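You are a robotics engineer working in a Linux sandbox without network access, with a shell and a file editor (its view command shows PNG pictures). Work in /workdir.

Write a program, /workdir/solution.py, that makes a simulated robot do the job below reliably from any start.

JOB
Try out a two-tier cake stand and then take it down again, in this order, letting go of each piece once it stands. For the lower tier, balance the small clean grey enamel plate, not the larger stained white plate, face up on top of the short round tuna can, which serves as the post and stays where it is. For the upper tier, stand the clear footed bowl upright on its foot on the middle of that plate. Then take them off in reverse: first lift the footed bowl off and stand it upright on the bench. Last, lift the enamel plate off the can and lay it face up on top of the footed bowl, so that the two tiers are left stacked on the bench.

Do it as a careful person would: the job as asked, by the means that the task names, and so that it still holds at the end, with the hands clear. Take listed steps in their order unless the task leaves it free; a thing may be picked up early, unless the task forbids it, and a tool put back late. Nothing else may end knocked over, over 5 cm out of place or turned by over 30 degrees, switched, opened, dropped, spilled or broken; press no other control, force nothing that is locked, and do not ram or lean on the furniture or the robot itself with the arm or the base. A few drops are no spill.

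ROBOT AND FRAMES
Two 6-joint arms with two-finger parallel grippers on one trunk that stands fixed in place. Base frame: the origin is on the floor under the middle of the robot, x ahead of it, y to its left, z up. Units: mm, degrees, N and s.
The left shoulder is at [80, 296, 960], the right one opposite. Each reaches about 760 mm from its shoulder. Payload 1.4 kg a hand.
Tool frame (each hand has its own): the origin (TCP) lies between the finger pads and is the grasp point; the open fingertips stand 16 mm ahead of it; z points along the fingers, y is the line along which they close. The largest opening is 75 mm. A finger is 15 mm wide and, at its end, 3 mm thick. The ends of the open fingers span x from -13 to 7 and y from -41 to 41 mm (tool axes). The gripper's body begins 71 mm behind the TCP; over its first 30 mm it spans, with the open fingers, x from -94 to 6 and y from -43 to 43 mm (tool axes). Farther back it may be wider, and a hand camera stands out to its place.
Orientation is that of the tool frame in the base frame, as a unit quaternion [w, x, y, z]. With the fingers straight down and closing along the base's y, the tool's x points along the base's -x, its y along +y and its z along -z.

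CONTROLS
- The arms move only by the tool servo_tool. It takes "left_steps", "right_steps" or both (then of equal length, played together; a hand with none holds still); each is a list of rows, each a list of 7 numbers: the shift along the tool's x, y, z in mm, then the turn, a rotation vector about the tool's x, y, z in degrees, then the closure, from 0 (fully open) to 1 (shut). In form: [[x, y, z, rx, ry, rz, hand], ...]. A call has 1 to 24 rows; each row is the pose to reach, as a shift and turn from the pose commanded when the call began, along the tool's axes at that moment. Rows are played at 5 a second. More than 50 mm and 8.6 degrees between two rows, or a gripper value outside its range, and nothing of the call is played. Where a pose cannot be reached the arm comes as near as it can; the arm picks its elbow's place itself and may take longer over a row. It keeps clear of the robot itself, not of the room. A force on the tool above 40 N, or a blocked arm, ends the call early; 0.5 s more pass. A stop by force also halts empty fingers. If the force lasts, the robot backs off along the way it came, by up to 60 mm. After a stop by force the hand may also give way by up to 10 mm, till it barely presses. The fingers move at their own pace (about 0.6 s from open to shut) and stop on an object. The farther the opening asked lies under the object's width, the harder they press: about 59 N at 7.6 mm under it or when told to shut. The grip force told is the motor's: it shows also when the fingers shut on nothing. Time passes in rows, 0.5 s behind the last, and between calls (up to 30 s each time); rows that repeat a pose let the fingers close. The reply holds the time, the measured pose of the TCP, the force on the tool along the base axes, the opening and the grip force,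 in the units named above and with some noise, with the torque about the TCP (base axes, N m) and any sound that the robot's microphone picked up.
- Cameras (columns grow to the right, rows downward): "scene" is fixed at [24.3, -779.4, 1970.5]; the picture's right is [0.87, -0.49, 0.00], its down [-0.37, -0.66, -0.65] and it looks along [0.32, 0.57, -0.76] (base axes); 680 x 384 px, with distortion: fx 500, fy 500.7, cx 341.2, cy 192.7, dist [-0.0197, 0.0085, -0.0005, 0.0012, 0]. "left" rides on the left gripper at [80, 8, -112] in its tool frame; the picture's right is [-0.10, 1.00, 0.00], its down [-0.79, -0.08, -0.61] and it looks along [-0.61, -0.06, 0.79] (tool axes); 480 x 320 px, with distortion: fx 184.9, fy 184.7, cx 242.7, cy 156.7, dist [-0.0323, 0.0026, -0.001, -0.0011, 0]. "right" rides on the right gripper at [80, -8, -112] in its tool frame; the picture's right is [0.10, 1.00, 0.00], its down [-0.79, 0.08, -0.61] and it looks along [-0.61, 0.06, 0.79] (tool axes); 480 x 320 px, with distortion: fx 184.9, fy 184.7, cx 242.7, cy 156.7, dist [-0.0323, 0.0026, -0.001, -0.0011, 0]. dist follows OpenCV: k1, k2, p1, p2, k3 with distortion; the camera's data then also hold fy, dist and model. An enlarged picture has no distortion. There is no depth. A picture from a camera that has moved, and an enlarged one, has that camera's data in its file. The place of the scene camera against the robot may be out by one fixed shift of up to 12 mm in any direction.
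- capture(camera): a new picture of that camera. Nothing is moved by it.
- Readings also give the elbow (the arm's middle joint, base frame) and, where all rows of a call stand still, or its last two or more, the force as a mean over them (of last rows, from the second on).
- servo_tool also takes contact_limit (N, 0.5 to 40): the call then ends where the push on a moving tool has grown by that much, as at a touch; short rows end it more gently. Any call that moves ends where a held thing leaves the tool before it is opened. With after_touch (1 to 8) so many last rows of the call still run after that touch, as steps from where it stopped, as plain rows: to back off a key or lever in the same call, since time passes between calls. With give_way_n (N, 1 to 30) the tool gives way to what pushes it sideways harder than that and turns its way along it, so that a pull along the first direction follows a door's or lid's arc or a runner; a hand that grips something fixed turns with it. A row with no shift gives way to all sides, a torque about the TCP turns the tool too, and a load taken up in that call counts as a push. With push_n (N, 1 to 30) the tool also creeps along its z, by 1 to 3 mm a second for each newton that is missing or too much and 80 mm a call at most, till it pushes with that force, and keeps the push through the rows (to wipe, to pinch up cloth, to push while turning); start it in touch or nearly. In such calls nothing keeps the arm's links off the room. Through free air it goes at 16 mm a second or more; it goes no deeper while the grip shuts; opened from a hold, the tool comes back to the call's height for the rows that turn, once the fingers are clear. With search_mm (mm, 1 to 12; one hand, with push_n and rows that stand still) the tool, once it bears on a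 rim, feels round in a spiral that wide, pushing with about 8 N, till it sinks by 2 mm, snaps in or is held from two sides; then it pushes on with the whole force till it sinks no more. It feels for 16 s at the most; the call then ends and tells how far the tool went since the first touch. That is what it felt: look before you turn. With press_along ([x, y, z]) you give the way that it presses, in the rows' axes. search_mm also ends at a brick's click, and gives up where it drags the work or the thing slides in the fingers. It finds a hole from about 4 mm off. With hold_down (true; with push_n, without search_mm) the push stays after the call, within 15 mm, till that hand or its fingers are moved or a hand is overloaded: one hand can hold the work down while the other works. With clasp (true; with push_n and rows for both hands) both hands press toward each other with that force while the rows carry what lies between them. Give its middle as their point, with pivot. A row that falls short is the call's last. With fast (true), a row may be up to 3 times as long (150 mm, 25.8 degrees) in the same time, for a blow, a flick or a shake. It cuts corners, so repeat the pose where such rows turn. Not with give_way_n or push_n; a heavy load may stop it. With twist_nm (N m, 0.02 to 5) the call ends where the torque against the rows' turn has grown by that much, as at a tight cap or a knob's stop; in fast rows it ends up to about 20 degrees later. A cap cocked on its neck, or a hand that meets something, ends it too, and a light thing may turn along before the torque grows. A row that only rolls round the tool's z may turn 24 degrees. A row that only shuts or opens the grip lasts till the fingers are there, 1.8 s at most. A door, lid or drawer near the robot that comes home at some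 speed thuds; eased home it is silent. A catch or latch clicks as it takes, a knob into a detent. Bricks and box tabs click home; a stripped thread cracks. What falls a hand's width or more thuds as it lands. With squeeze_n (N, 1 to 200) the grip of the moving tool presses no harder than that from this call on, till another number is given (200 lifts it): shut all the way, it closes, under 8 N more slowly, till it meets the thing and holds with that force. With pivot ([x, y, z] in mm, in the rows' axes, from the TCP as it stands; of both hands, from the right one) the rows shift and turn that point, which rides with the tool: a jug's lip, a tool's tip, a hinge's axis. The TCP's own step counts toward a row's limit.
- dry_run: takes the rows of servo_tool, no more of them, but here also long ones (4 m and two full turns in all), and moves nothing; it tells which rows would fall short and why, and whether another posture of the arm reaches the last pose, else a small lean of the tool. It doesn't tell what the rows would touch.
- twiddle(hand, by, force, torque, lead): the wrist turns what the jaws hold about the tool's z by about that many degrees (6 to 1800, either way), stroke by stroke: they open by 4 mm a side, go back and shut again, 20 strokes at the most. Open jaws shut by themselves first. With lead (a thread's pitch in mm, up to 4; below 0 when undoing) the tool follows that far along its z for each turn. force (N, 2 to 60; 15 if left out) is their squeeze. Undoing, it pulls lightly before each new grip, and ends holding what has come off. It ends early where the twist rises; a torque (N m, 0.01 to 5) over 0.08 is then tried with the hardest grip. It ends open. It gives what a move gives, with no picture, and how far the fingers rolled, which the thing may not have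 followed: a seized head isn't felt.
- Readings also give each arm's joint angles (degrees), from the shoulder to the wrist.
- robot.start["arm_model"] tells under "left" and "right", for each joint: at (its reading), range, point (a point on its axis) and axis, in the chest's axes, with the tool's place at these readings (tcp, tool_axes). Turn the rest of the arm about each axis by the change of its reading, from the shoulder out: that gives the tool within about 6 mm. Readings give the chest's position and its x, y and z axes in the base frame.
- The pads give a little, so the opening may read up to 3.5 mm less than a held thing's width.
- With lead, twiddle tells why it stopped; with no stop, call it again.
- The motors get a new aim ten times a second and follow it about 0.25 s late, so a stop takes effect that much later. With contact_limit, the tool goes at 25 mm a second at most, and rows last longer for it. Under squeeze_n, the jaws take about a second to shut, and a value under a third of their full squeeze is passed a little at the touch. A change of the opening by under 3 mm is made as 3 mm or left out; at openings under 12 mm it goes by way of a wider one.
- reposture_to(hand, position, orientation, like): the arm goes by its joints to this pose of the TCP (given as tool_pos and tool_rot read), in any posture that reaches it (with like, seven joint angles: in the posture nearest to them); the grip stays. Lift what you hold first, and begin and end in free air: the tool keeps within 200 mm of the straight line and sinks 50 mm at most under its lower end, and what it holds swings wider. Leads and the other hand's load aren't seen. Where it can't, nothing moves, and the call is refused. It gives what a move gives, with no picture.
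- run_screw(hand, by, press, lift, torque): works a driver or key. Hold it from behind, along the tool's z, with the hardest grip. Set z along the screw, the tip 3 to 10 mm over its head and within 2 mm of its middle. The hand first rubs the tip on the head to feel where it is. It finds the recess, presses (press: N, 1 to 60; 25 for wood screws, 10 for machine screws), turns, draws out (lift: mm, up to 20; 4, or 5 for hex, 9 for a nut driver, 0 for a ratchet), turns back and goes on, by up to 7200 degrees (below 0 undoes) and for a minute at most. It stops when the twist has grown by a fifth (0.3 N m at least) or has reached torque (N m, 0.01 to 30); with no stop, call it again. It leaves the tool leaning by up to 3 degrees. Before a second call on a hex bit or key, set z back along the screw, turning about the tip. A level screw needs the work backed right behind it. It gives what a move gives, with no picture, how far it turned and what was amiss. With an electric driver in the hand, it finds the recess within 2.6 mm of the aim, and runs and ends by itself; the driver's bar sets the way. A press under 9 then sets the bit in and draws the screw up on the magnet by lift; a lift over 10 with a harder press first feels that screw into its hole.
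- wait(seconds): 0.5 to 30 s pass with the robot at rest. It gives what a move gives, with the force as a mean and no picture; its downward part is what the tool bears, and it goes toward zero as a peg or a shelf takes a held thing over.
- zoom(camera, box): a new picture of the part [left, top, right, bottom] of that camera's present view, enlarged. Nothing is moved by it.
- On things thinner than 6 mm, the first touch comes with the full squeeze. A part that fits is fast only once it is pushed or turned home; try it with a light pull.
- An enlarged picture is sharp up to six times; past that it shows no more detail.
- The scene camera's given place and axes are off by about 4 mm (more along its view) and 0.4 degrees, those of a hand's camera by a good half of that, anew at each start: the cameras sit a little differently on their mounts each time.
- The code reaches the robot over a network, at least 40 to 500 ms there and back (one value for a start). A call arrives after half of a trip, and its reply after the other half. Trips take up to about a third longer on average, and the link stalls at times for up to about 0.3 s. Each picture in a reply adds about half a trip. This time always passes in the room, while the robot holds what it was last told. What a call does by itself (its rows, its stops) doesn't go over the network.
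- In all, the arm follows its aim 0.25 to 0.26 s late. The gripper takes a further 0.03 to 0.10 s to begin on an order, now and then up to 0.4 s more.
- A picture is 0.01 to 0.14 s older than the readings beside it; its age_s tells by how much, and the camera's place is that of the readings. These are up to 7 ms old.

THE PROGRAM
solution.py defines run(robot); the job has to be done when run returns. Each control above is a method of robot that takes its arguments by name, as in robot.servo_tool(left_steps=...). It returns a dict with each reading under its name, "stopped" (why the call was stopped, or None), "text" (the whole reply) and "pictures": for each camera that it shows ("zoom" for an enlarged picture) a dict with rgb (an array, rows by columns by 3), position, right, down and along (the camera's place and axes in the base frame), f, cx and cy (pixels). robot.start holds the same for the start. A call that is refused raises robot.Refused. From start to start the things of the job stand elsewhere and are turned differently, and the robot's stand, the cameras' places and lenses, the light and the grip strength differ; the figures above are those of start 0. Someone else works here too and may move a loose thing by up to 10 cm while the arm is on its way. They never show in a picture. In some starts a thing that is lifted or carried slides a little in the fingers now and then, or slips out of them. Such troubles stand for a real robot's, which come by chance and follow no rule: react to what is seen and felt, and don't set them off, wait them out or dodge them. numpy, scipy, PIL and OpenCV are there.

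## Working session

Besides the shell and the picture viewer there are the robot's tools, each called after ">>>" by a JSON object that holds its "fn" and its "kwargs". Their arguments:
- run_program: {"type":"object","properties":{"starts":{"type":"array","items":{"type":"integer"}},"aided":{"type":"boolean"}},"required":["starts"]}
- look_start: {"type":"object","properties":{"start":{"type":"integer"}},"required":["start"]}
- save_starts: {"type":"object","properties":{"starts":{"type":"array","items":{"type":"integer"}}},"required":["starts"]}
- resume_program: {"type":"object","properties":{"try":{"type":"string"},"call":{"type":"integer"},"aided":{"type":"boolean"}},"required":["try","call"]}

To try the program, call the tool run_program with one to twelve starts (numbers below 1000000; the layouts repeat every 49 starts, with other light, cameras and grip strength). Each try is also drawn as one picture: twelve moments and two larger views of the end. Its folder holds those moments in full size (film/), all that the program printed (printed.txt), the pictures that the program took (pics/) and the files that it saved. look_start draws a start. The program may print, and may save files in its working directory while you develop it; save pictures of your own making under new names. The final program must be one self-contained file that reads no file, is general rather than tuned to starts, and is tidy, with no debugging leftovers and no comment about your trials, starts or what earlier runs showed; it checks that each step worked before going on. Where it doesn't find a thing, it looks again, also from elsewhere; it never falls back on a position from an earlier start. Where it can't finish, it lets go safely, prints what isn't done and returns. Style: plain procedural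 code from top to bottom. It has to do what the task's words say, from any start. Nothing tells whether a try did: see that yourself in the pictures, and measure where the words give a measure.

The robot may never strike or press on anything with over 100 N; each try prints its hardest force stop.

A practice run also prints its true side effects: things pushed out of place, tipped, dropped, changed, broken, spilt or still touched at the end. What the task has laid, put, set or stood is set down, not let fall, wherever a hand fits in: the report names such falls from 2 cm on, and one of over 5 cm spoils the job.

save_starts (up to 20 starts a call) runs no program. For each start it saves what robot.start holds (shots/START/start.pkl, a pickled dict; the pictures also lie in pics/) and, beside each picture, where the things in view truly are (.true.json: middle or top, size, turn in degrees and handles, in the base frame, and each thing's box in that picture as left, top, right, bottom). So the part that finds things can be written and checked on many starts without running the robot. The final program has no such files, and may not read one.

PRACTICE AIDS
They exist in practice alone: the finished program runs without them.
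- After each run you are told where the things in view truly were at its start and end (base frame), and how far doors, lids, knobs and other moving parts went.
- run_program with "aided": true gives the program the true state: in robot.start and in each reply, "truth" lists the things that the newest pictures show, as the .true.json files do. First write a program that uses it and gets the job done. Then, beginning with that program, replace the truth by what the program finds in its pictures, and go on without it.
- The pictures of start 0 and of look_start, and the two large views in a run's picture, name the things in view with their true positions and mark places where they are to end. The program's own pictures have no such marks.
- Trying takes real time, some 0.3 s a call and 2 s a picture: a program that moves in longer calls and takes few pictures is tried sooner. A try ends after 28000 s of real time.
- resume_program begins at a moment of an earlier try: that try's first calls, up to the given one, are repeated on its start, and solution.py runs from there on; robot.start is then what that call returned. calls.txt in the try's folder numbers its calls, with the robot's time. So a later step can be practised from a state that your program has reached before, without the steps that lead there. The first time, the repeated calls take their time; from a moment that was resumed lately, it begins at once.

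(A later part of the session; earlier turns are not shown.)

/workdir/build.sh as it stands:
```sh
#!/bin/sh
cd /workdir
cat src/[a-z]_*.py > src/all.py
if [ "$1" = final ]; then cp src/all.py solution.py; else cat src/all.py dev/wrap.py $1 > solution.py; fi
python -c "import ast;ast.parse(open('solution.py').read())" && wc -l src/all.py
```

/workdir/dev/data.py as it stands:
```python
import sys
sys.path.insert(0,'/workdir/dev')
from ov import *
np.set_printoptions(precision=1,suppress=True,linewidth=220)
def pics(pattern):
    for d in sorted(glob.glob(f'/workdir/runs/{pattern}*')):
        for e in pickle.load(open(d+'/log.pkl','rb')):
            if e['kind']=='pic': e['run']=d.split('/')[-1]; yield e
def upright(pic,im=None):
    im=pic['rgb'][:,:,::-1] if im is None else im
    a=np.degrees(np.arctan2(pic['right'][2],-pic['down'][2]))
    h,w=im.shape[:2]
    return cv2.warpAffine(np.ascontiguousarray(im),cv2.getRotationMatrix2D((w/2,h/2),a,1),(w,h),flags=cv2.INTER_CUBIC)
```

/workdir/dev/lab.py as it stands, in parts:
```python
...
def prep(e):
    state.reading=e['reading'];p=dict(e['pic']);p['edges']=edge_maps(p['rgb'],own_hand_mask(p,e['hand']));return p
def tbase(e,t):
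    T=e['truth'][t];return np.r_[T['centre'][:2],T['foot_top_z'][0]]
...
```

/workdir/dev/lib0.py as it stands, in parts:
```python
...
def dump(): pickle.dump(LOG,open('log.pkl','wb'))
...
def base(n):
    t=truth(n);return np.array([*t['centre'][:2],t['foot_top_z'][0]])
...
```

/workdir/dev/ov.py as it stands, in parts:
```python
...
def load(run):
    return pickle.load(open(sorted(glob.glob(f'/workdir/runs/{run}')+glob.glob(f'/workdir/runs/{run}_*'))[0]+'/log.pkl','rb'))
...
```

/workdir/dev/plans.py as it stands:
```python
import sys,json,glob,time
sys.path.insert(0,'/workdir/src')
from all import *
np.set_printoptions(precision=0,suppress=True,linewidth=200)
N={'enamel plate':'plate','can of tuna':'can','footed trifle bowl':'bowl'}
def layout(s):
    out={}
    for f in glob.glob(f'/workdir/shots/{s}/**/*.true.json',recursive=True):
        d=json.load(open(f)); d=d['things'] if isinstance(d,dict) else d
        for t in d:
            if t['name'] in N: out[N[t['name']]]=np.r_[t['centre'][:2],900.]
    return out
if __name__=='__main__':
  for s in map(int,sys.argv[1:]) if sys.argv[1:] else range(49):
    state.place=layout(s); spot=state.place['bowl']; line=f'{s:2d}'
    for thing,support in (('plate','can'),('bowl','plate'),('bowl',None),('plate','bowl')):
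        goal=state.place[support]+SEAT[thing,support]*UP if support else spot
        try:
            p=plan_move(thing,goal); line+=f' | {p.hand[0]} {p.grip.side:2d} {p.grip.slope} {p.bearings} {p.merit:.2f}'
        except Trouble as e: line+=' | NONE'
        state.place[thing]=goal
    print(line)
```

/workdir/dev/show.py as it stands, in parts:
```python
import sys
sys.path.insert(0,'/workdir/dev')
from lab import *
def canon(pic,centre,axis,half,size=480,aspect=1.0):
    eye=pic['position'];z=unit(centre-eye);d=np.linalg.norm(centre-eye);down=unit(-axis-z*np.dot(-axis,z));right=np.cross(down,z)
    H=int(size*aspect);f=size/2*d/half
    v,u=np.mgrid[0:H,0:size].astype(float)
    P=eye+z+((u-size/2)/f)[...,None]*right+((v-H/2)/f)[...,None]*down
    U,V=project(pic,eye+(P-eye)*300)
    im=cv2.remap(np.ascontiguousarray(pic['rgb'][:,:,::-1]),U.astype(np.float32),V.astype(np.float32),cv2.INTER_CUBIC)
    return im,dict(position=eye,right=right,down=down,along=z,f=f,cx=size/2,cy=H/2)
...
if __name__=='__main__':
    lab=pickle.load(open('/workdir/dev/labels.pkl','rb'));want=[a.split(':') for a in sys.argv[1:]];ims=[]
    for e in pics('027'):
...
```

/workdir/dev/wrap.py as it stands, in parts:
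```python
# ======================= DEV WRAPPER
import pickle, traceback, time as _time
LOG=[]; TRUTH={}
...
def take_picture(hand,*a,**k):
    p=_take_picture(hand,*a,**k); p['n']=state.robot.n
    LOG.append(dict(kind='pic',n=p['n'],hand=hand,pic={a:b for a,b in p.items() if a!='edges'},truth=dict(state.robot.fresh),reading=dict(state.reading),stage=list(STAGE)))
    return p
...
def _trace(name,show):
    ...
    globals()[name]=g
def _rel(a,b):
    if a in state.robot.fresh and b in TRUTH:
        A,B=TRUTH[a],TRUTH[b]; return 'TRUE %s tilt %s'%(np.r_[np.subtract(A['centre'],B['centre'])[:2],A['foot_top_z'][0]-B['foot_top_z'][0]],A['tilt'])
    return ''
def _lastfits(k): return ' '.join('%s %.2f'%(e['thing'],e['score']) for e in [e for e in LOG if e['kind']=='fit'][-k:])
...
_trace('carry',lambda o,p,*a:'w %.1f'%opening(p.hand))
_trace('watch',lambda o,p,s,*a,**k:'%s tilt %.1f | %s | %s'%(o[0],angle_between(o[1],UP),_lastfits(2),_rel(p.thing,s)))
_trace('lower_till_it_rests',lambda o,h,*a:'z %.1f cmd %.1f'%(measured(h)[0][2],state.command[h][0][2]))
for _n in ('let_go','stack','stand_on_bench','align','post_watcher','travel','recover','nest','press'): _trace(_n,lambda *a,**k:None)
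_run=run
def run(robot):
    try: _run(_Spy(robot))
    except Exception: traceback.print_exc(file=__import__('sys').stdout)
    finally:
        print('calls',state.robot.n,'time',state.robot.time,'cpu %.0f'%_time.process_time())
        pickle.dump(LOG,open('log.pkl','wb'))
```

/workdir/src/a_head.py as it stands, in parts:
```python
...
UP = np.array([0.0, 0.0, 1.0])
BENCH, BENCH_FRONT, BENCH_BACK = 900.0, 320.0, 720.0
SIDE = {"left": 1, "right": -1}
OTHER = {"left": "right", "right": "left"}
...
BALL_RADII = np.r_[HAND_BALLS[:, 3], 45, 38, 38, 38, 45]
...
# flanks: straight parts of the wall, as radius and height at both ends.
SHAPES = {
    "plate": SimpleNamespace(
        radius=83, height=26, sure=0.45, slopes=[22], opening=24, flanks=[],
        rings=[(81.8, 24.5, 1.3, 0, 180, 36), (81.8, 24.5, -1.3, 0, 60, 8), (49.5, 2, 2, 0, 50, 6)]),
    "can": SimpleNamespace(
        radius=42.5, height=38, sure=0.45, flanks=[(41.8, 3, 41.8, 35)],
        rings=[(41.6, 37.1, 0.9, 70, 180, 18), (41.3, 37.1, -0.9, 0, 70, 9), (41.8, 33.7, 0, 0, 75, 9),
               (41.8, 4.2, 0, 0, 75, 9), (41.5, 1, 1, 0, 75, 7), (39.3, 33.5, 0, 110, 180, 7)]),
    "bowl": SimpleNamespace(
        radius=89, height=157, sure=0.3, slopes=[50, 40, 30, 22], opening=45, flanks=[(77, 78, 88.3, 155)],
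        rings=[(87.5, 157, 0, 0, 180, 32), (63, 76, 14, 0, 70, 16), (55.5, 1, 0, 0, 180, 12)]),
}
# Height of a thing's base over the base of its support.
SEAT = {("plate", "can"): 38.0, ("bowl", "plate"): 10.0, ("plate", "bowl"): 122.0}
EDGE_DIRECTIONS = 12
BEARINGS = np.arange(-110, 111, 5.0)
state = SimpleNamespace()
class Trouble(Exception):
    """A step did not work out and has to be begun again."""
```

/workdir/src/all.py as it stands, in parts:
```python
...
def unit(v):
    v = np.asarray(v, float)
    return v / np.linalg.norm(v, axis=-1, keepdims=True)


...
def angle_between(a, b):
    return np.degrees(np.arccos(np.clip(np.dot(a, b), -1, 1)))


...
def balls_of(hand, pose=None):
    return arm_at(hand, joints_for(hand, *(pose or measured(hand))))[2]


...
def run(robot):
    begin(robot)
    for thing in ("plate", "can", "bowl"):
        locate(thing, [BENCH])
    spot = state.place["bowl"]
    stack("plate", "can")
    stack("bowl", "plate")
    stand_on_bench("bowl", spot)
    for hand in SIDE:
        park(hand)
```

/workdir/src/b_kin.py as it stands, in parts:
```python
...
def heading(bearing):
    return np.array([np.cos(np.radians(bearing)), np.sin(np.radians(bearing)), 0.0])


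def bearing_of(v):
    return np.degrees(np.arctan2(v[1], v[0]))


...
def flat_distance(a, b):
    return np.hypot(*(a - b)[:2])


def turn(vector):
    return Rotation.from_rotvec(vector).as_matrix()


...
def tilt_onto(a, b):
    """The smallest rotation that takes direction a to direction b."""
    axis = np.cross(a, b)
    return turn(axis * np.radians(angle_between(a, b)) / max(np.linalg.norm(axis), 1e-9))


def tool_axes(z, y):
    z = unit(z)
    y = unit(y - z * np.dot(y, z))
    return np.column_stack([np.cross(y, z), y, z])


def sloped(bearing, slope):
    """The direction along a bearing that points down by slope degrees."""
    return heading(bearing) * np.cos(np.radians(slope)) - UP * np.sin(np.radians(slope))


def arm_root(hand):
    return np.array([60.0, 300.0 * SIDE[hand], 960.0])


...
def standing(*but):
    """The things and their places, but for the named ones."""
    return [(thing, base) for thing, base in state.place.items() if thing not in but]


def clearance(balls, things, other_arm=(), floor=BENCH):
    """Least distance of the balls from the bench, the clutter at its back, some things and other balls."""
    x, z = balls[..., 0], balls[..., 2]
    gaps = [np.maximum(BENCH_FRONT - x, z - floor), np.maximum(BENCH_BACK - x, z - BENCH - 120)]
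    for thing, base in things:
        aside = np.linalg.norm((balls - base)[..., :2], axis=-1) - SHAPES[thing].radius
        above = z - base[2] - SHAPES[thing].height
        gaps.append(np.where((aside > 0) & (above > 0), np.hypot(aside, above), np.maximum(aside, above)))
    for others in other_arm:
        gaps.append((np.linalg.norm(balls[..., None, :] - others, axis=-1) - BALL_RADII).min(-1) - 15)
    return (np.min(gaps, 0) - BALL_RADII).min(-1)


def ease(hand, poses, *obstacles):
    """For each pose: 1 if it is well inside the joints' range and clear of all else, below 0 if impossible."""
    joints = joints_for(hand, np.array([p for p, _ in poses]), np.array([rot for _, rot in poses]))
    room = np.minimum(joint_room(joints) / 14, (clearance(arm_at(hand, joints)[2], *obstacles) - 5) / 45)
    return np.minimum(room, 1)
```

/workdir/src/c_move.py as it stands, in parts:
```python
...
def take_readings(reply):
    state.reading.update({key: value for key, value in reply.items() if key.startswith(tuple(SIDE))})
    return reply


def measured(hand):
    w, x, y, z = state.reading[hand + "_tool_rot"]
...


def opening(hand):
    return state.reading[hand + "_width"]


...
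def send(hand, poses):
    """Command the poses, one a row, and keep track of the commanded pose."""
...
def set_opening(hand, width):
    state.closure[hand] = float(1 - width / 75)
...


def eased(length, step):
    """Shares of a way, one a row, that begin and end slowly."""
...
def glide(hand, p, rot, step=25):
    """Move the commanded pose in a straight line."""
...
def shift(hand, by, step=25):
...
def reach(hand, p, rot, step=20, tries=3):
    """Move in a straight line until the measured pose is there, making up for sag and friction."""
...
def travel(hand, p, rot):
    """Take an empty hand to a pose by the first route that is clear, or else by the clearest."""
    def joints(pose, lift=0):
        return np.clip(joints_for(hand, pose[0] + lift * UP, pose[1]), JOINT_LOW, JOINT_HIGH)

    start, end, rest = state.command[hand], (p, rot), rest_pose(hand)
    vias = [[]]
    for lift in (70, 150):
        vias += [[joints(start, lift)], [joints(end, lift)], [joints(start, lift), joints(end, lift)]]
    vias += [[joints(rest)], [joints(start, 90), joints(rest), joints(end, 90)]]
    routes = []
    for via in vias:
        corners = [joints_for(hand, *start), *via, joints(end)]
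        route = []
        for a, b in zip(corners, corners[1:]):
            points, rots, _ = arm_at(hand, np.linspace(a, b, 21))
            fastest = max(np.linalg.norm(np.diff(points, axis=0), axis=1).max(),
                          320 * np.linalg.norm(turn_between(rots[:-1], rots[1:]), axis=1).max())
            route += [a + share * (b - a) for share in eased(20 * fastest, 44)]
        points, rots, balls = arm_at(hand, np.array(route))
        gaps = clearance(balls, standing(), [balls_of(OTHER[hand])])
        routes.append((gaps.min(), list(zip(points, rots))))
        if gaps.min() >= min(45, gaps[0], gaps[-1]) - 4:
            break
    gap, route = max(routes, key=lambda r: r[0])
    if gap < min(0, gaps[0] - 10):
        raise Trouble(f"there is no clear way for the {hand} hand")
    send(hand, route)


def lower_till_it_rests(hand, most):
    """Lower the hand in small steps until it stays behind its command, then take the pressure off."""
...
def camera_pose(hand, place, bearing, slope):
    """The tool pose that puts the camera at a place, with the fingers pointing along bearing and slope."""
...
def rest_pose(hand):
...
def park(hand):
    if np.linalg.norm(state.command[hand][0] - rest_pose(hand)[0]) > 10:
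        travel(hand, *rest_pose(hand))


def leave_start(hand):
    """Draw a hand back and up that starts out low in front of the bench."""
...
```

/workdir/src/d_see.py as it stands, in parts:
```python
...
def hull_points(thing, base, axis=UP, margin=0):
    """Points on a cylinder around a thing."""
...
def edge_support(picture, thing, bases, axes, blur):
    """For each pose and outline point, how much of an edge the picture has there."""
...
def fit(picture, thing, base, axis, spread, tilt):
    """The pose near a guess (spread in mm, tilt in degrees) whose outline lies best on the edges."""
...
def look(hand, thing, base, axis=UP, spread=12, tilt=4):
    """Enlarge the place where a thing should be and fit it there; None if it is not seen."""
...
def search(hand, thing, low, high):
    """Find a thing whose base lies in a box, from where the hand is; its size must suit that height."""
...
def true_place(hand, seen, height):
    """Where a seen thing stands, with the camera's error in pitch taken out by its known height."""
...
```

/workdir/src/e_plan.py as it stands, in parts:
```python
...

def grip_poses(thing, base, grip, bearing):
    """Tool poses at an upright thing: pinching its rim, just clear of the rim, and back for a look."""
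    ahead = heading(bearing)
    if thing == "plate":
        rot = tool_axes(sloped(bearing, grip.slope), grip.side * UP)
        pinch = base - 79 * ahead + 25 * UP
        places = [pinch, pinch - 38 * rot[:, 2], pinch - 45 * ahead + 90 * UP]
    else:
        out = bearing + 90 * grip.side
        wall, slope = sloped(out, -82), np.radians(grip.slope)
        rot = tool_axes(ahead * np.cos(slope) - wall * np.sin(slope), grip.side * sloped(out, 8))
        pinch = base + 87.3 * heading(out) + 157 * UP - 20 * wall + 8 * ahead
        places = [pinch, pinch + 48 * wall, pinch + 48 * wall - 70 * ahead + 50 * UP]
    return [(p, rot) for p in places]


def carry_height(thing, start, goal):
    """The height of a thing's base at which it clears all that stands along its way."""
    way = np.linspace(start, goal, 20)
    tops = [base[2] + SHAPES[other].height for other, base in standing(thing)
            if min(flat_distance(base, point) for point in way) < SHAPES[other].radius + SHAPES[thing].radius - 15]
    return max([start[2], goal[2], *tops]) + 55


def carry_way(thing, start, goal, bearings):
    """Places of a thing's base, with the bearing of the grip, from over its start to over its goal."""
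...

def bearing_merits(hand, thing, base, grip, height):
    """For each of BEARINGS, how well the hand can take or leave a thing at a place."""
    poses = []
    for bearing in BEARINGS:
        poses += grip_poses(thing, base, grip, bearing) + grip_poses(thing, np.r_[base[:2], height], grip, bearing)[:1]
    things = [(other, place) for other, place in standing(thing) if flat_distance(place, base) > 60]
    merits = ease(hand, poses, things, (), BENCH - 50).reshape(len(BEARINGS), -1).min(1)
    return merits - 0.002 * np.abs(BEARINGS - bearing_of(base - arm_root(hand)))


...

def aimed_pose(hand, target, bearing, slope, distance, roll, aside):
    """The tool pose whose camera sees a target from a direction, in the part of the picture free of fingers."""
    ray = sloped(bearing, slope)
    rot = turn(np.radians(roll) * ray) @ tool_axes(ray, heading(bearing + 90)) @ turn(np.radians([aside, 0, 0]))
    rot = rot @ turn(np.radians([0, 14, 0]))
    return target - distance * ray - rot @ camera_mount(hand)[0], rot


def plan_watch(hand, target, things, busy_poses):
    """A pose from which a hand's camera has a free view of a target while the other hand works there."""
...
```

View /workdir/view/z.png

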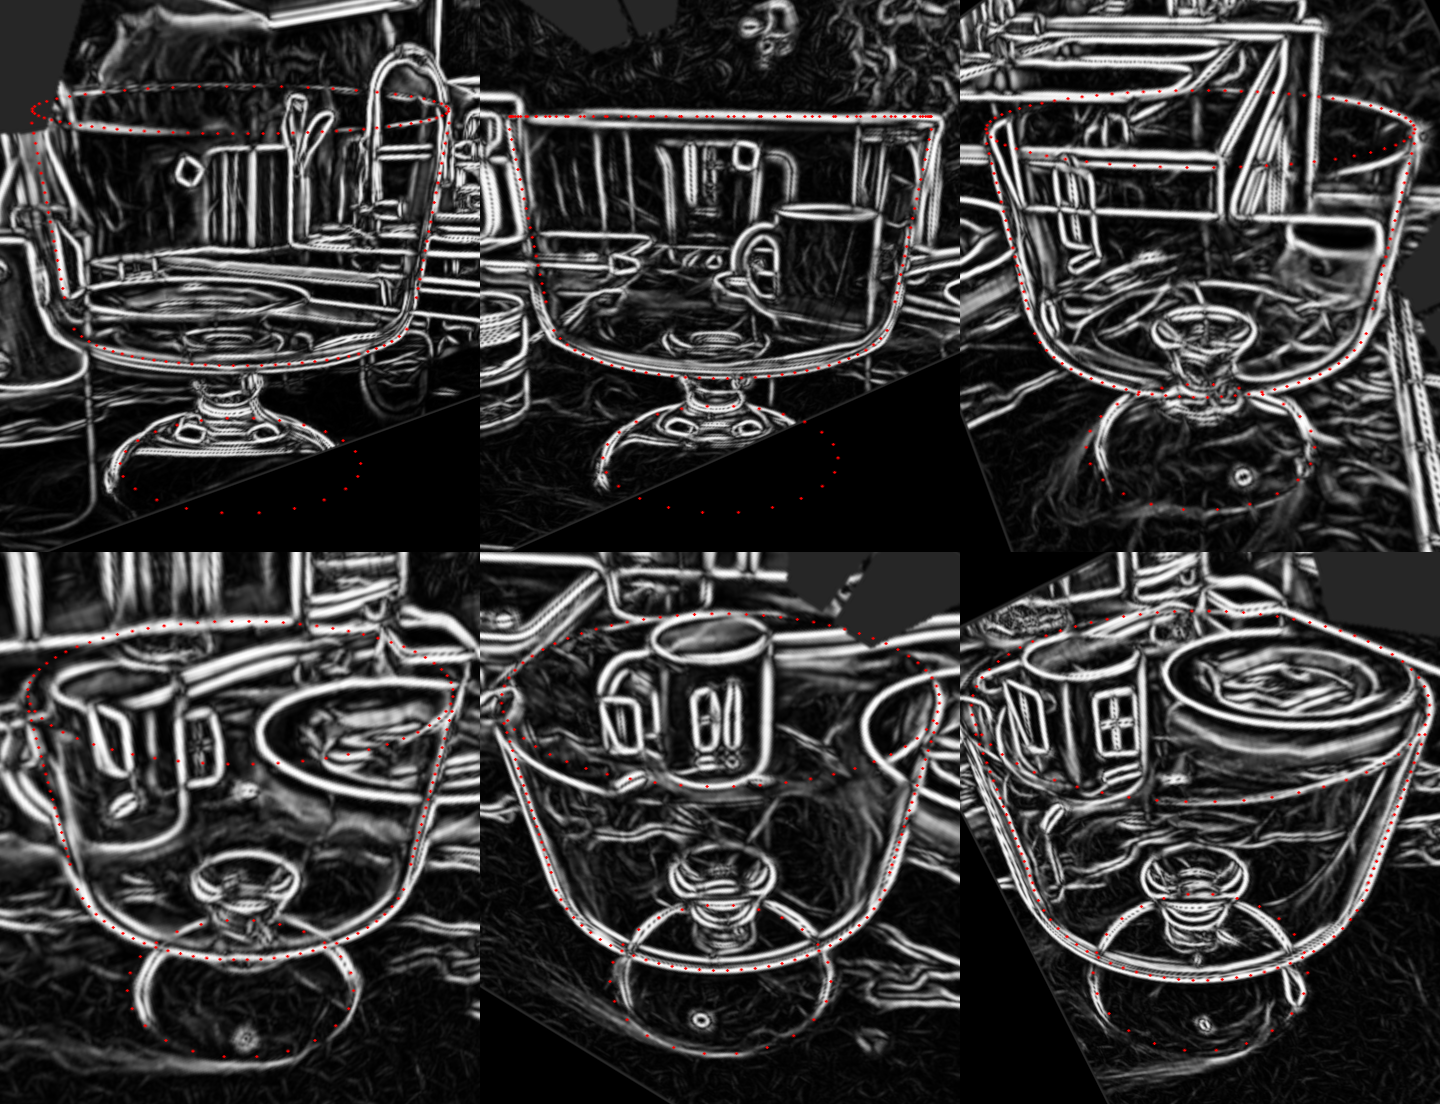

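```bash
cd /workdir && cat > dev/calib.py <<'E'
import sys
sys.path.insert(0,'/workdir/dev')
from show import *
from scipy.optimize import minimize
t=sys.argv[1];S=SHAPES[t];lab=pickle.load(open('/workdir/dev/labels.pkl','rb'))
exec(sys.argv[3]) if len(sys.argv)>3 else None
D=[]
for e in pics('027'):
    k=(e['run'],e['n'])
    if k in lab and lab[k][0]==t and (t!='bowl' or e['stage'][0]!='far'):
        p=prep(e);p['edges']=[m.astype(np.float16).astype(np.float32) for m in p['edges']][:3]
        b=tbase(e,t);_,base,axis,sc=lab[k];eye=p['position'];m=.6*S.height
        c=base+m*axis;base=eye+unit(c-eye)*np.linalg.norm(b+m*UP-eye)-m*axis
        D.append(SimpleNamespace(k=k,p=p,b=b,base=base,axis=axis))
def stats(show=False):
    out=[]
    for d in D:
        eye=d.p['position'];m=.6*S.height
        out.append((np.linalg.norm(d.base+m*d.axis-eye)-np.linalg.norm(d.b+m*UP-eye),eye[2]+(d.base-eye)@d.axis,angle_between(d.axis,UP),d.score))
    out=np.array(out);print('dR,h,lean,score mean',out.mean(0).round(2),'std',out.std(0).round(2),'minscore %.2f'%out[:,3].min())
    if show:
        for d,o in zip(D,out): print('  ',d.k[0][9:],d.k[1],o[:3],'%.2f'%o[3])
def refit(sp,ti):
    for d in D:
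        s=fit(d.p,t,d.base,d.axis,sp,ti);d.base,d.axis,d.score=s.base,s.axis,s.score
def support(blur): return np.mean([edge_support(d.p,t,d.base[None],d.axis[None],blur).mean() for d in D])
FIX=eval(sys.argv[2])
refit(7,3);stats()
for it in range(3):
    rings,flanks=list(S.rings),list(S.flanks)
    for i,r in enumerate(rings):
        def f(x,blur):
            S.rings=[(r[0]+x[0],r[1]+x[1],r[2]+(x[2] if abs(r[2])>3 else 0),*r[3:])];S.flanks=[];return -support(blur)+0.001*(np.array(x)**2).sum()
        x=np.zeros(3)
        if i not in FIX:
            for blur in ((1,0) if it==0 else (0,)): x=minimize(f,x,args=(blur,),method='Nelder-Mead',options=dict(initial_simplex=np.vstack([x,x+np.eye(3)*(1.5 if t=='bowl' else .7)]),maxfev=70)).x
        f(x,0);rings[i]=tuple(round(float(v),1) for v in S.rings[0][:3])+tuple(r[3:]);print('  ring',rings[i],'%.2f'%support(0))
    for i,r in enumerate(flanks):
        def f(x):
            S.flanks=[(r[0]+x[0],r[1],r[2]+x[1],r[3])];S.rings=[];return -support(0)+0.001*(np.array(x)**2).sum()
        x=minimize(f,[0,0],method='Nelder-Mead',options=dict(initial_simplex=np.vstack([[0,0],np.eye(2)*.7]),maxfev=40)).x
        f(x);flanks[i]=tuple(round(float(v),1) for v in S.flanks[0]);print('  flank',flanks[i],'%.2f'%support(0))
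    S.rings,S.flanks=rings,flanks
    refit(6,2.5);stats(it==2)
print(S.flanks,S.rings)
lab=pickle.load(open('/workdir/dev/labels.pkl','rb'));lab.update({d.k:(t,d.base,d.axis,d.score) for d in D});pickle.dump(lab,open('/workdir/dev/labels.pkl','wb'))
E
(python dev/calib.py can "[0]" > /tmp/can.txt; python dev/calib.py plate "[0]" "S.rings=S.rings+[(49,3,0,110,180,8),(60,16,0,0,180,12)]" > /tmp/plate.txt) & python dev/calib.py bowl "[0]" "S.rings=[(87.5,157,0,0,180,20),(63,76,14,0,70,16),(40,-6,16,70,165,14),(23.5,59,0,0,180,12),(54,0,0,0,70,4)]" > /tmp/bowl.txt; wait; cat /tmp/can.txt /tmp/plate.txt /tmp/bowl.txt | grep -v '^   [0-9]' 
```

```text
dR,h,lean,score mean [ -2.  900.4   3.7   0.6] std [5.6 7.8 1.4 0. ] minscore 0.58
  ring (41.6, 37.1, 0.9, 70, 180, 18) 0.75
  ring (41.8, 37.7, -0.9, 0, 70, 9) 0.79
  ring (41.6, 33.2, 0.0, 0, 75, 9) 0.68
  ring (42.1, 6.3, 0.0, 0, 75, 9) 0.63
  ring (41.2, 6.8, 1.0, 0, 75, 7) 0.64
  ring (38.6, 35.3, 0.0, 110, 180, 7) 0.59
  flank (42.1, 3.0, 42.1, 35.0) 0.67
dR,h,lean,score mean [ -2.1 901.1   3.6   0.7] std [4.6 5.5 1.5 0. ] minscore 0.67
  ring (41.6, 37.1, 0.9, 70, 180, 18) 0.76
  ring (41.8, 37.8, -0.9, 0, 70, 9) 0.81
  ring (41.6, 32.8, 0.0, 0, 75, 9) 0.72
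  ring (42.2, 6.5, 0.0, 0, 75, 9) 0.78
  ring (41.3, 6.9, 1.0, 0, 75, 7) 0.78
  ring (38.8, 35.3, 0.0, 110, 180, 7) 0.61
  flank (42.2, 3.0, 42.3, 35.0) 0.73
dR,h,lean,score mean [ -1.8 901.    3.5   0.8] std [4.7 6.2 1.4 0. ] minscore 0.68
  ring (41.6, 37.1, 0.9, 70, 180, 18) 0.76
  ring (41.8, 37.8, -0.9, 0, 70, 9) 0.81
  ring (41.6, 32.7, 0.0, 0, 75, 9) 0.74
  ring (42.2, 6.5, 0.0, 0, 75, 9) 0.78
  ring (41.3, 7.0, 1.0, 0, 75, 7) 0.78
  ring (38.8, 35.3, 0.0, 110, 180, 7) 0.61
  flank (42.2, 3.0, 42.3, 35.0) 0.74
dR,h,lean,score mean [ -1.9 901.2   3.5   0.8] std [4.8 6.3 1.4 0. ] minscore 0.68
[(42.2, 3.0, 42.3, 35.0)] [(41.6, 37.1, 0.9, 70, 180, 18), (41.8, 37.8, -0.9, 0, 70, 9), (41.6, 32.7, 0.0, 0, 75, 9), (42.2, 6.5, 0.0, 0, 75, 9), (41.3, 7.0, 1.0, 0, 75, 7), (38.8, 35.3, 0.0, 110, 180, 7)]
dR,h,lean,score mean [  2.3 896.    2.8   0.6] std [7.  4.2 1.6 0. ] minscore 0.45
  ring (81.8, 24.5, 1.3, 0, 180, 36) 0.85
  ring (83.9, 23.2, -1.3, 0, 60, 8) 0.90
  ring (53.8, 1.3, 2.0, 0, 50, 6) 0.25
  ring (48.6, 6.9, 0.0, 110, 180, 8) 0.48
  ring (54.5, 16.2, 0.0, 0, 180, 12) 0.37
dR,h,lean,score mean [  2.5 896.1   2.8   0.7] std [7.1 4.1 1.5 0.1] minscore 0.51
  ring (81.8, 24.5, 1.3, 0, 180, 36) 0.86
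  ring (84.0, 23.1, -1.3, 0, 60, 8) 0.90
  ring (56.4, 3.6, 2.0, 0, 50, 6) 0.27
  ring (48.1, 7.3, 0.0, 110, 180, 8) 0.49
  ring (54.3, 15.9, 0.0, 0, 180, 12) 0.37
dR,h,lean,score mean [  2.5 896.2   2.8   0.7] std [7.1 4.  1.5 0.1] minscore 0.52
  ring (81.8, 24.5, 1.3, 0, 180, 36) 0.86
  ring (84.0, 23.1, -1.3, 0, 60, 8) 0.90
  ring (59.3, 6.0, 2.0, 0, 50, 6) 0.30
  ring (48.0, 7.3, 0.0, 110, 180, 8) 0.50
  ring (54.3, 15.9, 0.0, 0, 180, 12) 0.37
dR,h,lean,score mean [  2.5 896.2   2.8   0.7] std [7.1 4.  1.5 0.1] minscore 0.52
[] [(81.8, 24.5, 1.3, 0, 180, 36), (84.0, 23.1, -1.3, 0, 60, 8), (59.3, 6.0, 2.0, 0, 50, 6), (48.0, 7.3, 0.0, 110, 180, 8), (54.3, 15.9, 0.0, 0, 180, 12)]
dR,h,lean,score mean [  0.8 904.5   3.5   0.5] std [ 6.4 10.9  1.   0. ] minscore 0.38
  ring (87.5, 157.0, 0.0, 0, 180, 20) 0.34
  ring (63.0, 76.1, 14.1, 0, 70, 16) 0.71
  ring (38.8, -3.2, 14.4, 70, 165, 14) 0.43
  ring (23.8, 59.3, 0.0, 0, 180, 12) 0.50
  ring (55.5, -2.5, 0.0, 0, 70, 4) 0.17
  flank (77.2, 78.0, 88.4, 155.0) 0.53
dR,h,lean,score mean [  1.5 901.8   3.5   0.5] std [5.9 7.3 1.3 0. ] minscore 0.37
  ring (87.5, 157.0, 0.0, 0, 180, 20) 0.33
  ring (63.0, 77.1, 14.7, 0, 70, 16) 0.71
  ring (38.8, -3.0, 14.3, 70, 165, 14) 0.48
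  ring (24.0, 59.1, 0.0, 0, 180, 12) 0.54
  ring (55.2, -3.2, 0.0, 0, 70, 4) 0.19
  flank (77.4, 78.0, 88.6, 155.0) 0.54
dR,h,lean,score mean [  1.9 900.6   3.5   0.5] std [5.6 6.8 1.3 0. ] minscore 0.38
  ring (87.5, 157.0, 0.0, 0, 180, 20) 0.33
  ring (63.2, 77.3, 14.6, 0, 70, 16) 0.72
  ring (38.7, -3.0, 14.4, 70, 165, 14) 0.50
  ring (24.0, 59.1, 0.0, 0, 180, 12) 0.54
  ring (55.2, -3.5, 0.0, 0, 70, 4) 0.20
  flank (77.3, 78.0, 88.9, 155.0) 0.54
dR,h,lean,score mean [  1.9 900.3   3.5   0.5] std [5.4 6.7 1.3 0.1] minscore 0.38
[(77.3, 78.0, 88.9, 155.0)] [(87.5, 157.0, 0.0, 0, 180, 20), (63.2, 77.3, 14.6, 0, 70, 16), (38.7, -3.0, 14.4, 70, 165, 14), (24.0, 59.1, 0.0, 0, 180, 12), (55.2, -3.5, 0.0, 0, 70, 4)]
```

```bash
cd /workdir && python - <<'E'
s=open('src/a_head.py').read()
a=s.index('SHAPES = {');b=s.index('# Height of a thing')
s=s[:a]+'''SHAPES = {
    "plate": SimpleNamespace(
        radius=83, height=26, sure=0.5, slopes=[22], opening=24, flanks=[],
        rings=[(81.8, 24.5, 1.3, 0, 180, 36), (48, 7.3, 0, 110, 180, 5)]),
    "can": SimpleNamespace(
        radius=42.5, height=38, sure=0.5, flanks=[(42.2, 3, 42.2, 35)],
        rings=[(41.6, 37.1, 0.9, 70, 180, 18), (41.8, 37.8, -0.9, 0, 70, 9), (41.6, 32.7, 0, 0, 75, 9),
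               (42.2, 6.5, 0, 0, 75, 9), (41.5, 1, 1, 0, 75, 7), (38.8, 35.3, 0, 110, 180, 7)]),
    "bowl": SimpleNamespace(
        radius=89, height=157, sure=0.33, slopes=[50, 40, 30, 22], opening=45, flanks=[(77.3, 78, 88.8, 155)],
        rings=[(87.5, 157, 0, 0, 180, 20), (63.2, 77.3, 14.6, 0, 70, 16), (38.7, -3, 14.4, 70, 165, 14),
               (24, 59.1, 0, 0, 180, 12)]),
}
'''+s[b:]
open('src/a_head.py','w').write(s)
E
./build.sh; python - <<'E'
import sys
sys.path.insert(0,'/workdir/dev')
from data import *
L=load('027_start9');state.reading=[e['r'] for e in L if e['kind']=='call'][-1]
a,b=balls_of('left'),balls_of('right')
d=np.linalg.norm(a[:,None]-b,axis=-1)-BALL_RADII[:,None]-BALL_RADII
print(d.min(),np.unravel_index(d.argmin(),d.shape));print(d.round(0))
E
```

```text
806 src/all.py
36.38511948769131 (np.int64(1), np.int64(3))
[[125.  95.  57.  37.  59.  78. 157. 192. 141. 208. 268. 330. 384.]
 [136. 104.  63.  36.  52.  66. 155. 191. 122. 190. 252. 315. 370.]
 [148. 116.  74.  43.  52.  61. 156. 192. 105. 174. 237. 300. 356.]
 [168. 134.  91.  54.  56.  58. 161. 196.  87. 157. 219. 282. 338.]
 [207. 173. 128.  88.  83.  79. 188. 222.  97. 164. 226. 288. 343.]
 [235. 200. 155. 112. 104.  96. 208. 241. 105. 169. 229. 290. 344.]
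 [227. 190. 142.  96.  86.  79. 199. 234. 115. 182. 243. 305. 360.]
 [229. 192. 144.  96.  84.  74. 194. 229. 115. 177. 236. 296. 350.]
 [312. 276. 230. 185. 173. 160. 275. 306. 155. 212. 266. 323. 375.]
 [320. 283. 236. 188. 174. 159. 281. 314. 164. 222. 277. 334. 386.]
 [333. 295. 247. 199. 184. 168. 292. 325. 182. 238. 292. 348. 398.]
 [354. 317. 269. 221. 207. 191. 314. 346. 212. 265. 316. 370. 419.]
 [377. 341. 294. 247. 233. 218. 337. 368. 245. 294. 341. 392. 439.]]
```

```bash
cd /workdir && python - <<'E'
def sub(f,a,b):
    s=open(f).read(); assert a in s,(f,a); open(f,'w').write(s.replace(a,b))
sub('src/b_kin.py',"BALL_RADII).min(-1) - 15)","BALL_RADII).min(-1) - 45)")
s=open('src/e_plan.py').read()
a=s.index('def grip_poses');b=s.index('def carry_height')
s=s[:a]+'''def grip_poses(thing, base, grip, bearing, dip=0):
    """Tool poses at a thing that dips away from the hand: pinching its rim, clear of it, and near and far to look."""
    ahead = heading(bearing)
    if thing == "plate":
        rot = tool_axes(sloped(bearing, grip.slope), grip.side * UP)
        pinch = 25 * UP - 79 * ahead
        clear = pinch - 38 * rot[:, 2]
        places = [pinch, clear, clear, pinch - 45 * ahead + 90 * UP]
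    else:
        out = bearing + 90 * grip.side
        wall, slope = sloped(out, -82), np.radians(grip.slope)
        rot = tool_axes(ahead * np.cos(slope) - wall * np.sin(slope), grip.side * sloped(out, 8))
        pinch = 87.3 * heading(out) + 157 * UP - 20 * wall + 8 * ahead
        clear = pinch + 48 * wall
        places = [pinch, clear, clear - 65 * ahead, clear - 130 * ahead + 10 * UP]
    lean = tilt_onto(UP, sloped(bearing, dip - 90))
    return [(base + lean @ p, lean @ rot) for p in places]


'''+s[b:]
a=s.index('def bearing_merits');b=s.index('def aimed_pose')
s=s[:a]+'''def bearing_merits(hand, thing, base, grip, height, dip=0):
    """For each of BEARINGS, how well the hand can take or leave a thing at a place."""
    poses = []
    for bearing in BEARINGS:
        poses += grip_poses(thing, base, grip, bearing, dip)[:2 if dip else 4]
        poses += grip_poses(thing, np.r_[base[:2], height], grip, bearing, dip)[:1]
    things = [(other, place) for other, place in standing(thing) if flat_distance(place, base) > 60]
    merits = ease(hand, poses, things, (), BENCH - 50).reshape(len(BEARINGS), -1).min(1)
    return merits - 0.002 * np.abs(BEARINGS - bearing_of(base - arm_root(hand)))


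def plan_move(thing, goal, dip=0):
    """Choose the hand, its grip and the bearings for taking a thing and for leaving it at a goal."""
    start = state.place[thing]
    height = carry_height(thing, start, goal)
    plans = []
    for hand in SIDE:
        for side in (1, -1):
            for slope in SHAPES[thing].slopes:
                grip = SimpleNamespace(side=side, slope=slope)
                take, leave = np.meshgrid(bearing_merits(hand, thing, start, grip, height),
                                          bearing_merits(hand, thing, goal, grip, height, dip), indexing="ij")
                merit = np.minimum(take, leave) + 0.2 * (take + leave) - 0.001 * np.abs(BEARINGS[:, None] - BEARINGS)
                bearings = BEARINGS[list(np.unravel_index(np.argmax(merit), merit.shape))]
                way = carry_way(thing, start, goal, bearings)
                poses = [grip_poses(thing, base, grip, bearing)[0] for base, bearing in way]
                worst = ease(hand, poses, [], (), BENCH - 50).min()
                if min(worst, np.minimum(take, leave).max()) > -0.15:
                    merit = merit.max() + 0.2 * worst - 0.015 * (SHAPES[thing].slopes[0] - slope)
                    plans.append(SimpleNamespace(merit=merit, hand=hand, grip=grip, bearings=bearings, way=way,
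                                                 thing=thing, goal=goal, dip=dip))
    if not plans:
        raise Trouble(f"no hand can take the {thing} to its place")
    return max(plans, key=lambda plan: plan.merit)


'''+s[b:]
open('src/e_plan.py','w').write(s)
E
cat > src/f_job.py <<'E'
# ---------------------------------------------------------------- the steps of a move

def locate(thing, heights):
    """Look for a thing that stands at one of some heights, from one place after another."""
    first = "right" if thing == "bowl" else "left"
    low, high = np.array([BENCH_FRONT + 20, -560, min(heights)]), np.array([BENCH_BACK - 30, 520, max(heights)])
    for place, bearing, slope in (([150, 230, 1190], -5, 53), ([220, 360, 1210], -20, 56), ([220, 150, 1210], 10, 56)):
        for hand in (first, OTHER[first]):
            travel(hand, *camera_pose(hand, np.multiply(place, [1, SIDE[hand], 1]), bearing * SIDE[hand], slope))
            seen = search(hand, thing, low, high)
            if seen:
                state.place[thing] = true_place(hand, seen, min(heights, key=lambda height: abs(height - seen.height)))
                return
    raise Trouble(f"the {thing} is nowhere to be seen")


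def sight(hand, thing):
    """Find a thing at or near its known place from where the hand is, and note where it is."""
    place = state.place[thing]
    seen = search(hand, thing, place - [130, 130, 0], place + [130, 130, 0])
    if not seen:
        raise Trouble(f"the {thing} is not where it was")
    state.place[thing] = true_place(hand, seen, place[2])
    return seen


def poses_at(plan, seen):
    """The grip poses at a seen thing, as the hand must read them: the thing's axis shows how the hand truly leans."""
    level = tilt_onto(seen.axis, UP)
    here = measured(plan.hand)[0]
    poses = grip_poses(plan.thing, here + level @ (seen.base - here), plan.grip, plan.bearings[0])
    return [(p, level.T @ rot) for p, rot in poses]


def look_again(plan, seen, poses, stand_off):
    """Go to one of the grip poses and see the thing from there."""
    reach(plan.hand, *poses[stand_off], tries=2)
    level = tilt_onto(UP, seen.axis)
    here = measured(plan.hand)[0]
    base = poses[0][0] - grip_poses(plan.thing, np.zeros(3), plan.grip, plan.bearings[0])[0][0]
    seen = look(plan.hand, plan.thing, here + level @ (base - here), seen.axis, 6, 1.5)
    if not seen:
        raise Trouble(f"the {plan.thing} has been moved")
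    return seen


def take(plan):
    """Pinch a thing by its rim."""
    hand, thing = plan.hand, plan.thing
    planned = state.place[thing]
    travel(hand, *grip_poses(thing, planned, plan.grip, plan.bearings[0])[3])
    set_opening(hand, SHAPES[thing].opening)
    seen = sight(hand, thing)
    if flat_distance(state.place[thing], planned) > 60:
        raise Trouble(f"the {thing} has been moved")
    if np.linalg.norm(poses_at(plan, seen)[3][0] - measured(hand)[0]) > 25:
        seen = look_again(plan, seen, poses_at(plan, seen), 3)
    seen = look_again(plan, seen, poses_at(plan, seen), 2)
    pinch, clear = poses_at(plan, seen)[:2]
    reach(hand, *clear, tries=2)
    reach(hand, *pinch, step=12, tries=2)
    set_opening(hand, 0)
    if not holds(hand):
        set_opening(hand, SHAPES[thing].opening)
        reach(hand, *clear, tries=1)
        raise Trouble(f"the {hand} hand missed the {thing}")
    plan.lever = -measured(hand)[1].T @ grip_poses(thing, np.zeros(3), plan.grip, plan.bearings[0])[0][0]
    state.held = plan


def holds(hand):
    return 1.0 < opening(hand) < 10


def held_base(plan):
    """Where the base of the held thing should be by the hand's reading."""
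    p, rot = measured(plan.hand)
    return p + rot @ plan.lever


def carry(plan, goal):
    """Lift the held thing over what stands in the way and take it over a goal."""
    hand, thing = plan.hand, plan.thing
    shift(hand, (carry_height(thing, state.place[thing], goal) - state.place[thing][2] + 14) * UP, 15)
    p, rot = state.command[hand]
    lever, swing = rot @ plan.lever, np.radians(plan.bearings[1] - plan.bearings[0])
    way = np.r_[(goal - p - lever)[:2], 0]
    shares = eased(np.linalg.norm(way) + 150 * abs(swing), 28)
    send(hand, [(p + lever + s * way - turn(s * swing * UP) @ lever, turn(s * swing * UP) @ rot) for s in shares])
    if not holds(hand):
        raise Trouble(f"the {thing} slipped out")


def correct(plan, by, rotation):
    """Shift the held thing, and turn it about its base."""
    p, rot = measured(plan.hand)
    lever = rot @ plan.lever
    reach(plan.hand, p + by + lever - rotation @ lever, rotation @ rot, step=10, tries=2)


def watch(plan, offset, axis=UP, spread=8):
    """Offset and axis of the moved thing from its support, as the watching camera sees them near a guess."""
    below = plan.below
    lean = tilt_onto(UP, below.axis)
    base, axis = below.base + lean @ offset, lean @ axis
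    around = [hull_points(plan.support, below.base, below.axis, 8), hull_points(plan.thing, base, axis, 1.5 * spread)]
    picture = take_picture(OTHER[plan.hand], np.vstack(around))
    above = fit(picture, plan.thing, base, axis, spread, spread / 2)
    again = fit(picture, plan.support, below.base, below.axis, 3, 0.7)
    if above.score < SHAPES[plan.thing].sure:
        raise Trouble(f"the {plan.thing} is not to be seen over the {plan.support}")
    if plan.support == "bowl":
        below.base = again.base
    return lean.T @ (above.base - below.base), lean.T @ above.axis


def align(plan, offset, axis, aim, aim_axis, within):
    """Bring the held thing from its offset and axis to those aimed at; tell where it has got to."""
    for _ in range(4):
        correct(plan, aim - offset, tilt_onto(axis, aim_axis))
        offset, axis = watch(plan, aim, aim_axis)
        if flat_distance(offset, aim) < within and abs(offset - aim)[2] < 2 * within and angle_between(axis, aim_axis) < within:
            break
    return offset, axis


def let_go(plan, width):
    """Open the fingers and draw the hand back from the thing."""
    pinch, clear = [p for p, _ in grip_poses(plan.thing, np.zeros(3), plan.grip, plan.bearings[1], plan.dip)[:2]]
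    p, rot = measured(plan.hand)
    set_opening(plan.hand, width)
    state.held = None
    glide(plan.hand, p + clear - pinch, rot, 12)
    shift(plan.hand, 35 * UP)


def post_watcher(plan):
    """Put the other hand where it can watch the thing come down on its support, and have it find the support."""
    thing, watcher = plan.thing, OTHER[plan.hand]
    busy = grip_poses(thing, state.place[thing], plan.grip, plan.bearings[0])
    busy += [grip_poses(thing, base, plan.grip, bearing)[0] for base, bearing in plan.way]
    busy += grip_poses(thing, plan.goal, plan.grip, plan.bearings[1], plan.dip)[1::-1]
    target = (state.place[plan.support] + plan.goal + (SHAPES[thing].height + 30) * UP) / 2
    pose = plan_watch(watcher, target, standing() + [(thing, base) for base, _ in plan.way], busy)
    park(plan.hand)
    travel(watcher, *pose)
    plan.below = sight(watcher, plan.support)


def bring_over(thing, support, dip=0):
    """Take a thing and hold it over its support under the eye of the other hand."""
    plan = plan_move(thing, state.place[support] + SEAT[thing, support] * UP, dip)
    plan.support = support
    post_watcher(plan)
    take(plan)
    carry(plan, state.place[support])
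    return plan, *watch(plan, held_base(plan) - state.place[support] - 22 * UP, UP, 16)


def stack(thing, support):
    seat = SEAT[thing, support] * UP
    plan, offset, axis = bring_over(thing, support)
    offset, axis = align(plan, offset, axis, (SHAPES[support].height + 15) * UP, UP, 4)
    offset, axis = align(plan, offset, axis, seat + 7 * UP, UP, 2.5)
    lower_till_it_rests(plan.hand, 30)
    watch(plan, seat)
    let_go(plan, SHAPES[thing].opening)
    offset, axis = watch(plan, seat)
    state.place[thing] = state.place[support] + np.r_[offset[:2], seat[2]]


def stand_on_bench(thing, goal):
    plan = plan_move(thing, goal)
    park(OTHER[plan.hand])
    take(plan)
    carry(plan, goal)
    shift(plan.hand, (BENCH + 30 - held_base(plan)[2]) * UP, 15)
    lower_till_it_rests(plan.hand, 60)
    let_go(plan, SHAPES[thing].opening)
    state.place[thing] = goal


def nest():
    plan, offset, axis = bring_over("plate", "bowl", 13)
    for attempt in range(5):
        dipped = sloped(plan.bearings[1], 18 - 90)
        if attempt == 0:
            offset, axis = align(plan, offset, axis, 195 * UP - 25 * dipped, dipped, 4)
        offset, axis = align(plan, offset, axis, 166 * UP - 25 * dipped - 2 * heading(plan.bearings[1]), dipped, 2)
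        lower_till_it_rests(plan.hand, 40)
        offset, axis = watch(plan, 148 * UP - 25 * dipped, dipped)
        print("DEPTH", offset + 25 * axis)
        if attempt == 4:
            break
        shift(plan.hand, 35 * UP, 10)
        offset, axis = watch(plan, offset + 15 * UP, dipped)
        swing = turn(np.radians(6) * UP)
        correct(plan, np.zeros(3), swing)
        plan.bearings[1] += 6
        offset, axis = watch(plan, offset, swing @ axis)
    p, rot = measured(plan.hand)
    let_go(plan, 14)
    offset, axis = watch(plan, offset, axis)
    set_opening(plan.hand, 0)
    reach(plan.hand, p + 30 * UP - 4 * heading(plan.bearings[1]), rot)
    lower_till_it_rests(plan.hand, 60)
    shift(plan.hand, 40 * UP)
    offset, axis = watch(plan, 125 * UP, unit(axis + 2 * UP), 10)


def begin(robot):
    state.robot, state.reading, state.place, state.held = robot, {}, {}, None
    take_readings(robot.start)
    state.command = {hand: measured(hand) for hand in SIDE}
    state.closure = {hand: 0.92 for hand in SIDE}
    state.lens = {hand: {key: robot.start["pictures"][hand][key] for key in ("f", "fy", "cx", "cy", "dist")}
                  for hand in SIDE}
    for hand in SIDE:
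        leave_start(hand)


def run(robot):
    begin(robot)
    for thing in ("plate", "can", "bowl"):
        locate(thing, [BENCH])
    stack("plate", "can")
    stack("bowl", "plate")
    stand_on_bench("bowl", state.spot)
    nest()
    for hand in SIDE:
        park(hand)
E
python - <<'E'
def sub(f,a,b):
    s=open(f).read(); assert a in s,(f,a); open(f,'w').write(s.replace(a,b))
import os;os.chdir('/workdir')
sub('src/f_job.py','''    stack("bowl", "plate")
''','''    state.spot = state.place["bowl"]
    stack("bowl", "plate")
''')
sub('src/c_move.py','''    start, end, rest = state.command[hand], (p, rot), rest_pose(hand)
''','''    start, end, rest = state.command[hand], (p, rot), rest_pose(hand)
    if np.linalg.norm(start[0] - p) < 3:
        return
''')
sub('src/c_move.py','''    if np.linalg.norm(state.command[hand][0] - rest_pose(hand)[0]) > 10:
        travel(hand, *rest_pose(hand))''','''    travel(hand, *rest_pose(hand))''')
sub('dev/wrap.py','''_trace('watch',lambda o,p,s,*a,**k:'%s tilt %.1f | %s | %s'%(o[0],angle_between(o[1],UP),_lastfits(2),_rel(p.thing,s)))''','''_trace('watch',lambda o,p,*a,**k:'%s tilt %.1f | %s | %s'%(o[0],angle_between(o[1],UP),_lastfits(2),_rel(p.thing,p.support,o)))
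_trace('look_again',lambda o,p,*a:'%.2f lean %.1f h %.0f'%(o.score,angle_between(o.axis,UP),o.height))''')
sub('dev/wrap.py','''def _rel(a,b):
    if a in state.robot.fresh and b in TRUTH:
        A,B=TRUTH[a],TRUTH[b]; return 'TRUE %s tilt %s'%(np.r_[np.subtract(A['centre'],B['centre'])[:2],A['foot_top_z'][0]-B['foot_top_z'][0]],A['tilt'])
''','''def _rel(a,b,o):
    if a in state.robot.fresh and b in TRUTH:
        A,B=TRUTH[a],TRUTH[b]; true=np.subtract(A['centre'],B['centre'])+SHAPES[b].height/2*UP-SHAPES[a].height/2*o[1]
        return 'TRUE %s tilt %s err %s'%(true.round(),A['tilt'],(o[0]-true).round())+(' yaw %d'%(A['yaw']-B['yaw']) if b=='bowl' else '')
''')
sub('dev/wrap.py',"'align',","'align','bring_over',")
sub('dev/wrap.py',"s.n=0;","s.n=0;s.t0=0;")
# keep printed output short: full text goes to a file
sub('dev/wrap.py',"import pickle, traceback, time as _time","""import pickle, traceback, time as _time, builtins
_OUT=open('trace.txt','w')
def print(*a,**k):
    builtins.print(*a,file=_OUT,flush=True)
    if any(w in ' '.join(map(str,a)) for w in ('TROUBLE','STOPPED','Error','calls','Not done','RESULT')): builtins.print(*a)""")
sub('dev/wrap.py',"traceback.print_exc(file=__import__('sys').stdout)","print(traceback.format_exc() if not isinstance(__import__('sys').exc_info()[1],Trouble) else '')")
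E
./build.sh; sed -i 's/p=plan_move(thing,goal);/p=plan_move(thing,goal,13 if support=="bowl" else 0);/' dev/plans.py; python dev/plans.py 0 1 2 9 19 26 35 47
```

```text
846 src/all.py
 0 | l -1 22 [-30. -30.] 1.55 | r  1 40 [ 5. 35.] 1.41 | r  1 40 [35.  5.] 1.41 | r -1 22 [35.  5.] 1.56
 1 | l -1 22 [-15. -25.] 1.56 | r -1 30 [10. 20.] 1.28 | r -1 30 [20. 10.] 1.28 | r -1 22 [0. 0.] 1.54
 2 | l -1 22 [ -5. -20.] 1.57 | r -1 22 [25. 30.] 1.13 | r -1 22 [30. 25.] 1.13 | r  1 22 [45. 10.] 1.56
 9 | r -1 22 [20.  0.] 1.47 | r -1 30 [25. 25.] 1.27 | r -1 30 [25. 25.] 1.27 | l  1 22 [-30. -45.] 1.57
19 | l -1 22 [-35. -40.] 1.57 | r  1 50 [ 5. 35.] 1.51 | r  1 50 [35.  5.] 1.51 | r -1 22 [ 5. -5.] 1.56
26 | l -1 22 [-25. -40.] 1.58 | r -1 30 [-5.  0.] 1.28 | r -1 30 [ 0. -5.] 1.28 | r -1 22 [-10. -10.] 1.56
35 | l -1 22 [  0. -10.] 1.57 | l  1 22 [-15. -15.] 0.61 | l  1 22 [-15. -15.] 0.61 | l  1 22 [-20. -45.] 1.57
47 | l -1 22 [-25. -25.] 1.54 | l  1 22 [-25. -25.] 1.12 | l  1 22 [-25. -25.] 1.12 | l  1 22 [-20. -45.] 1.57
```

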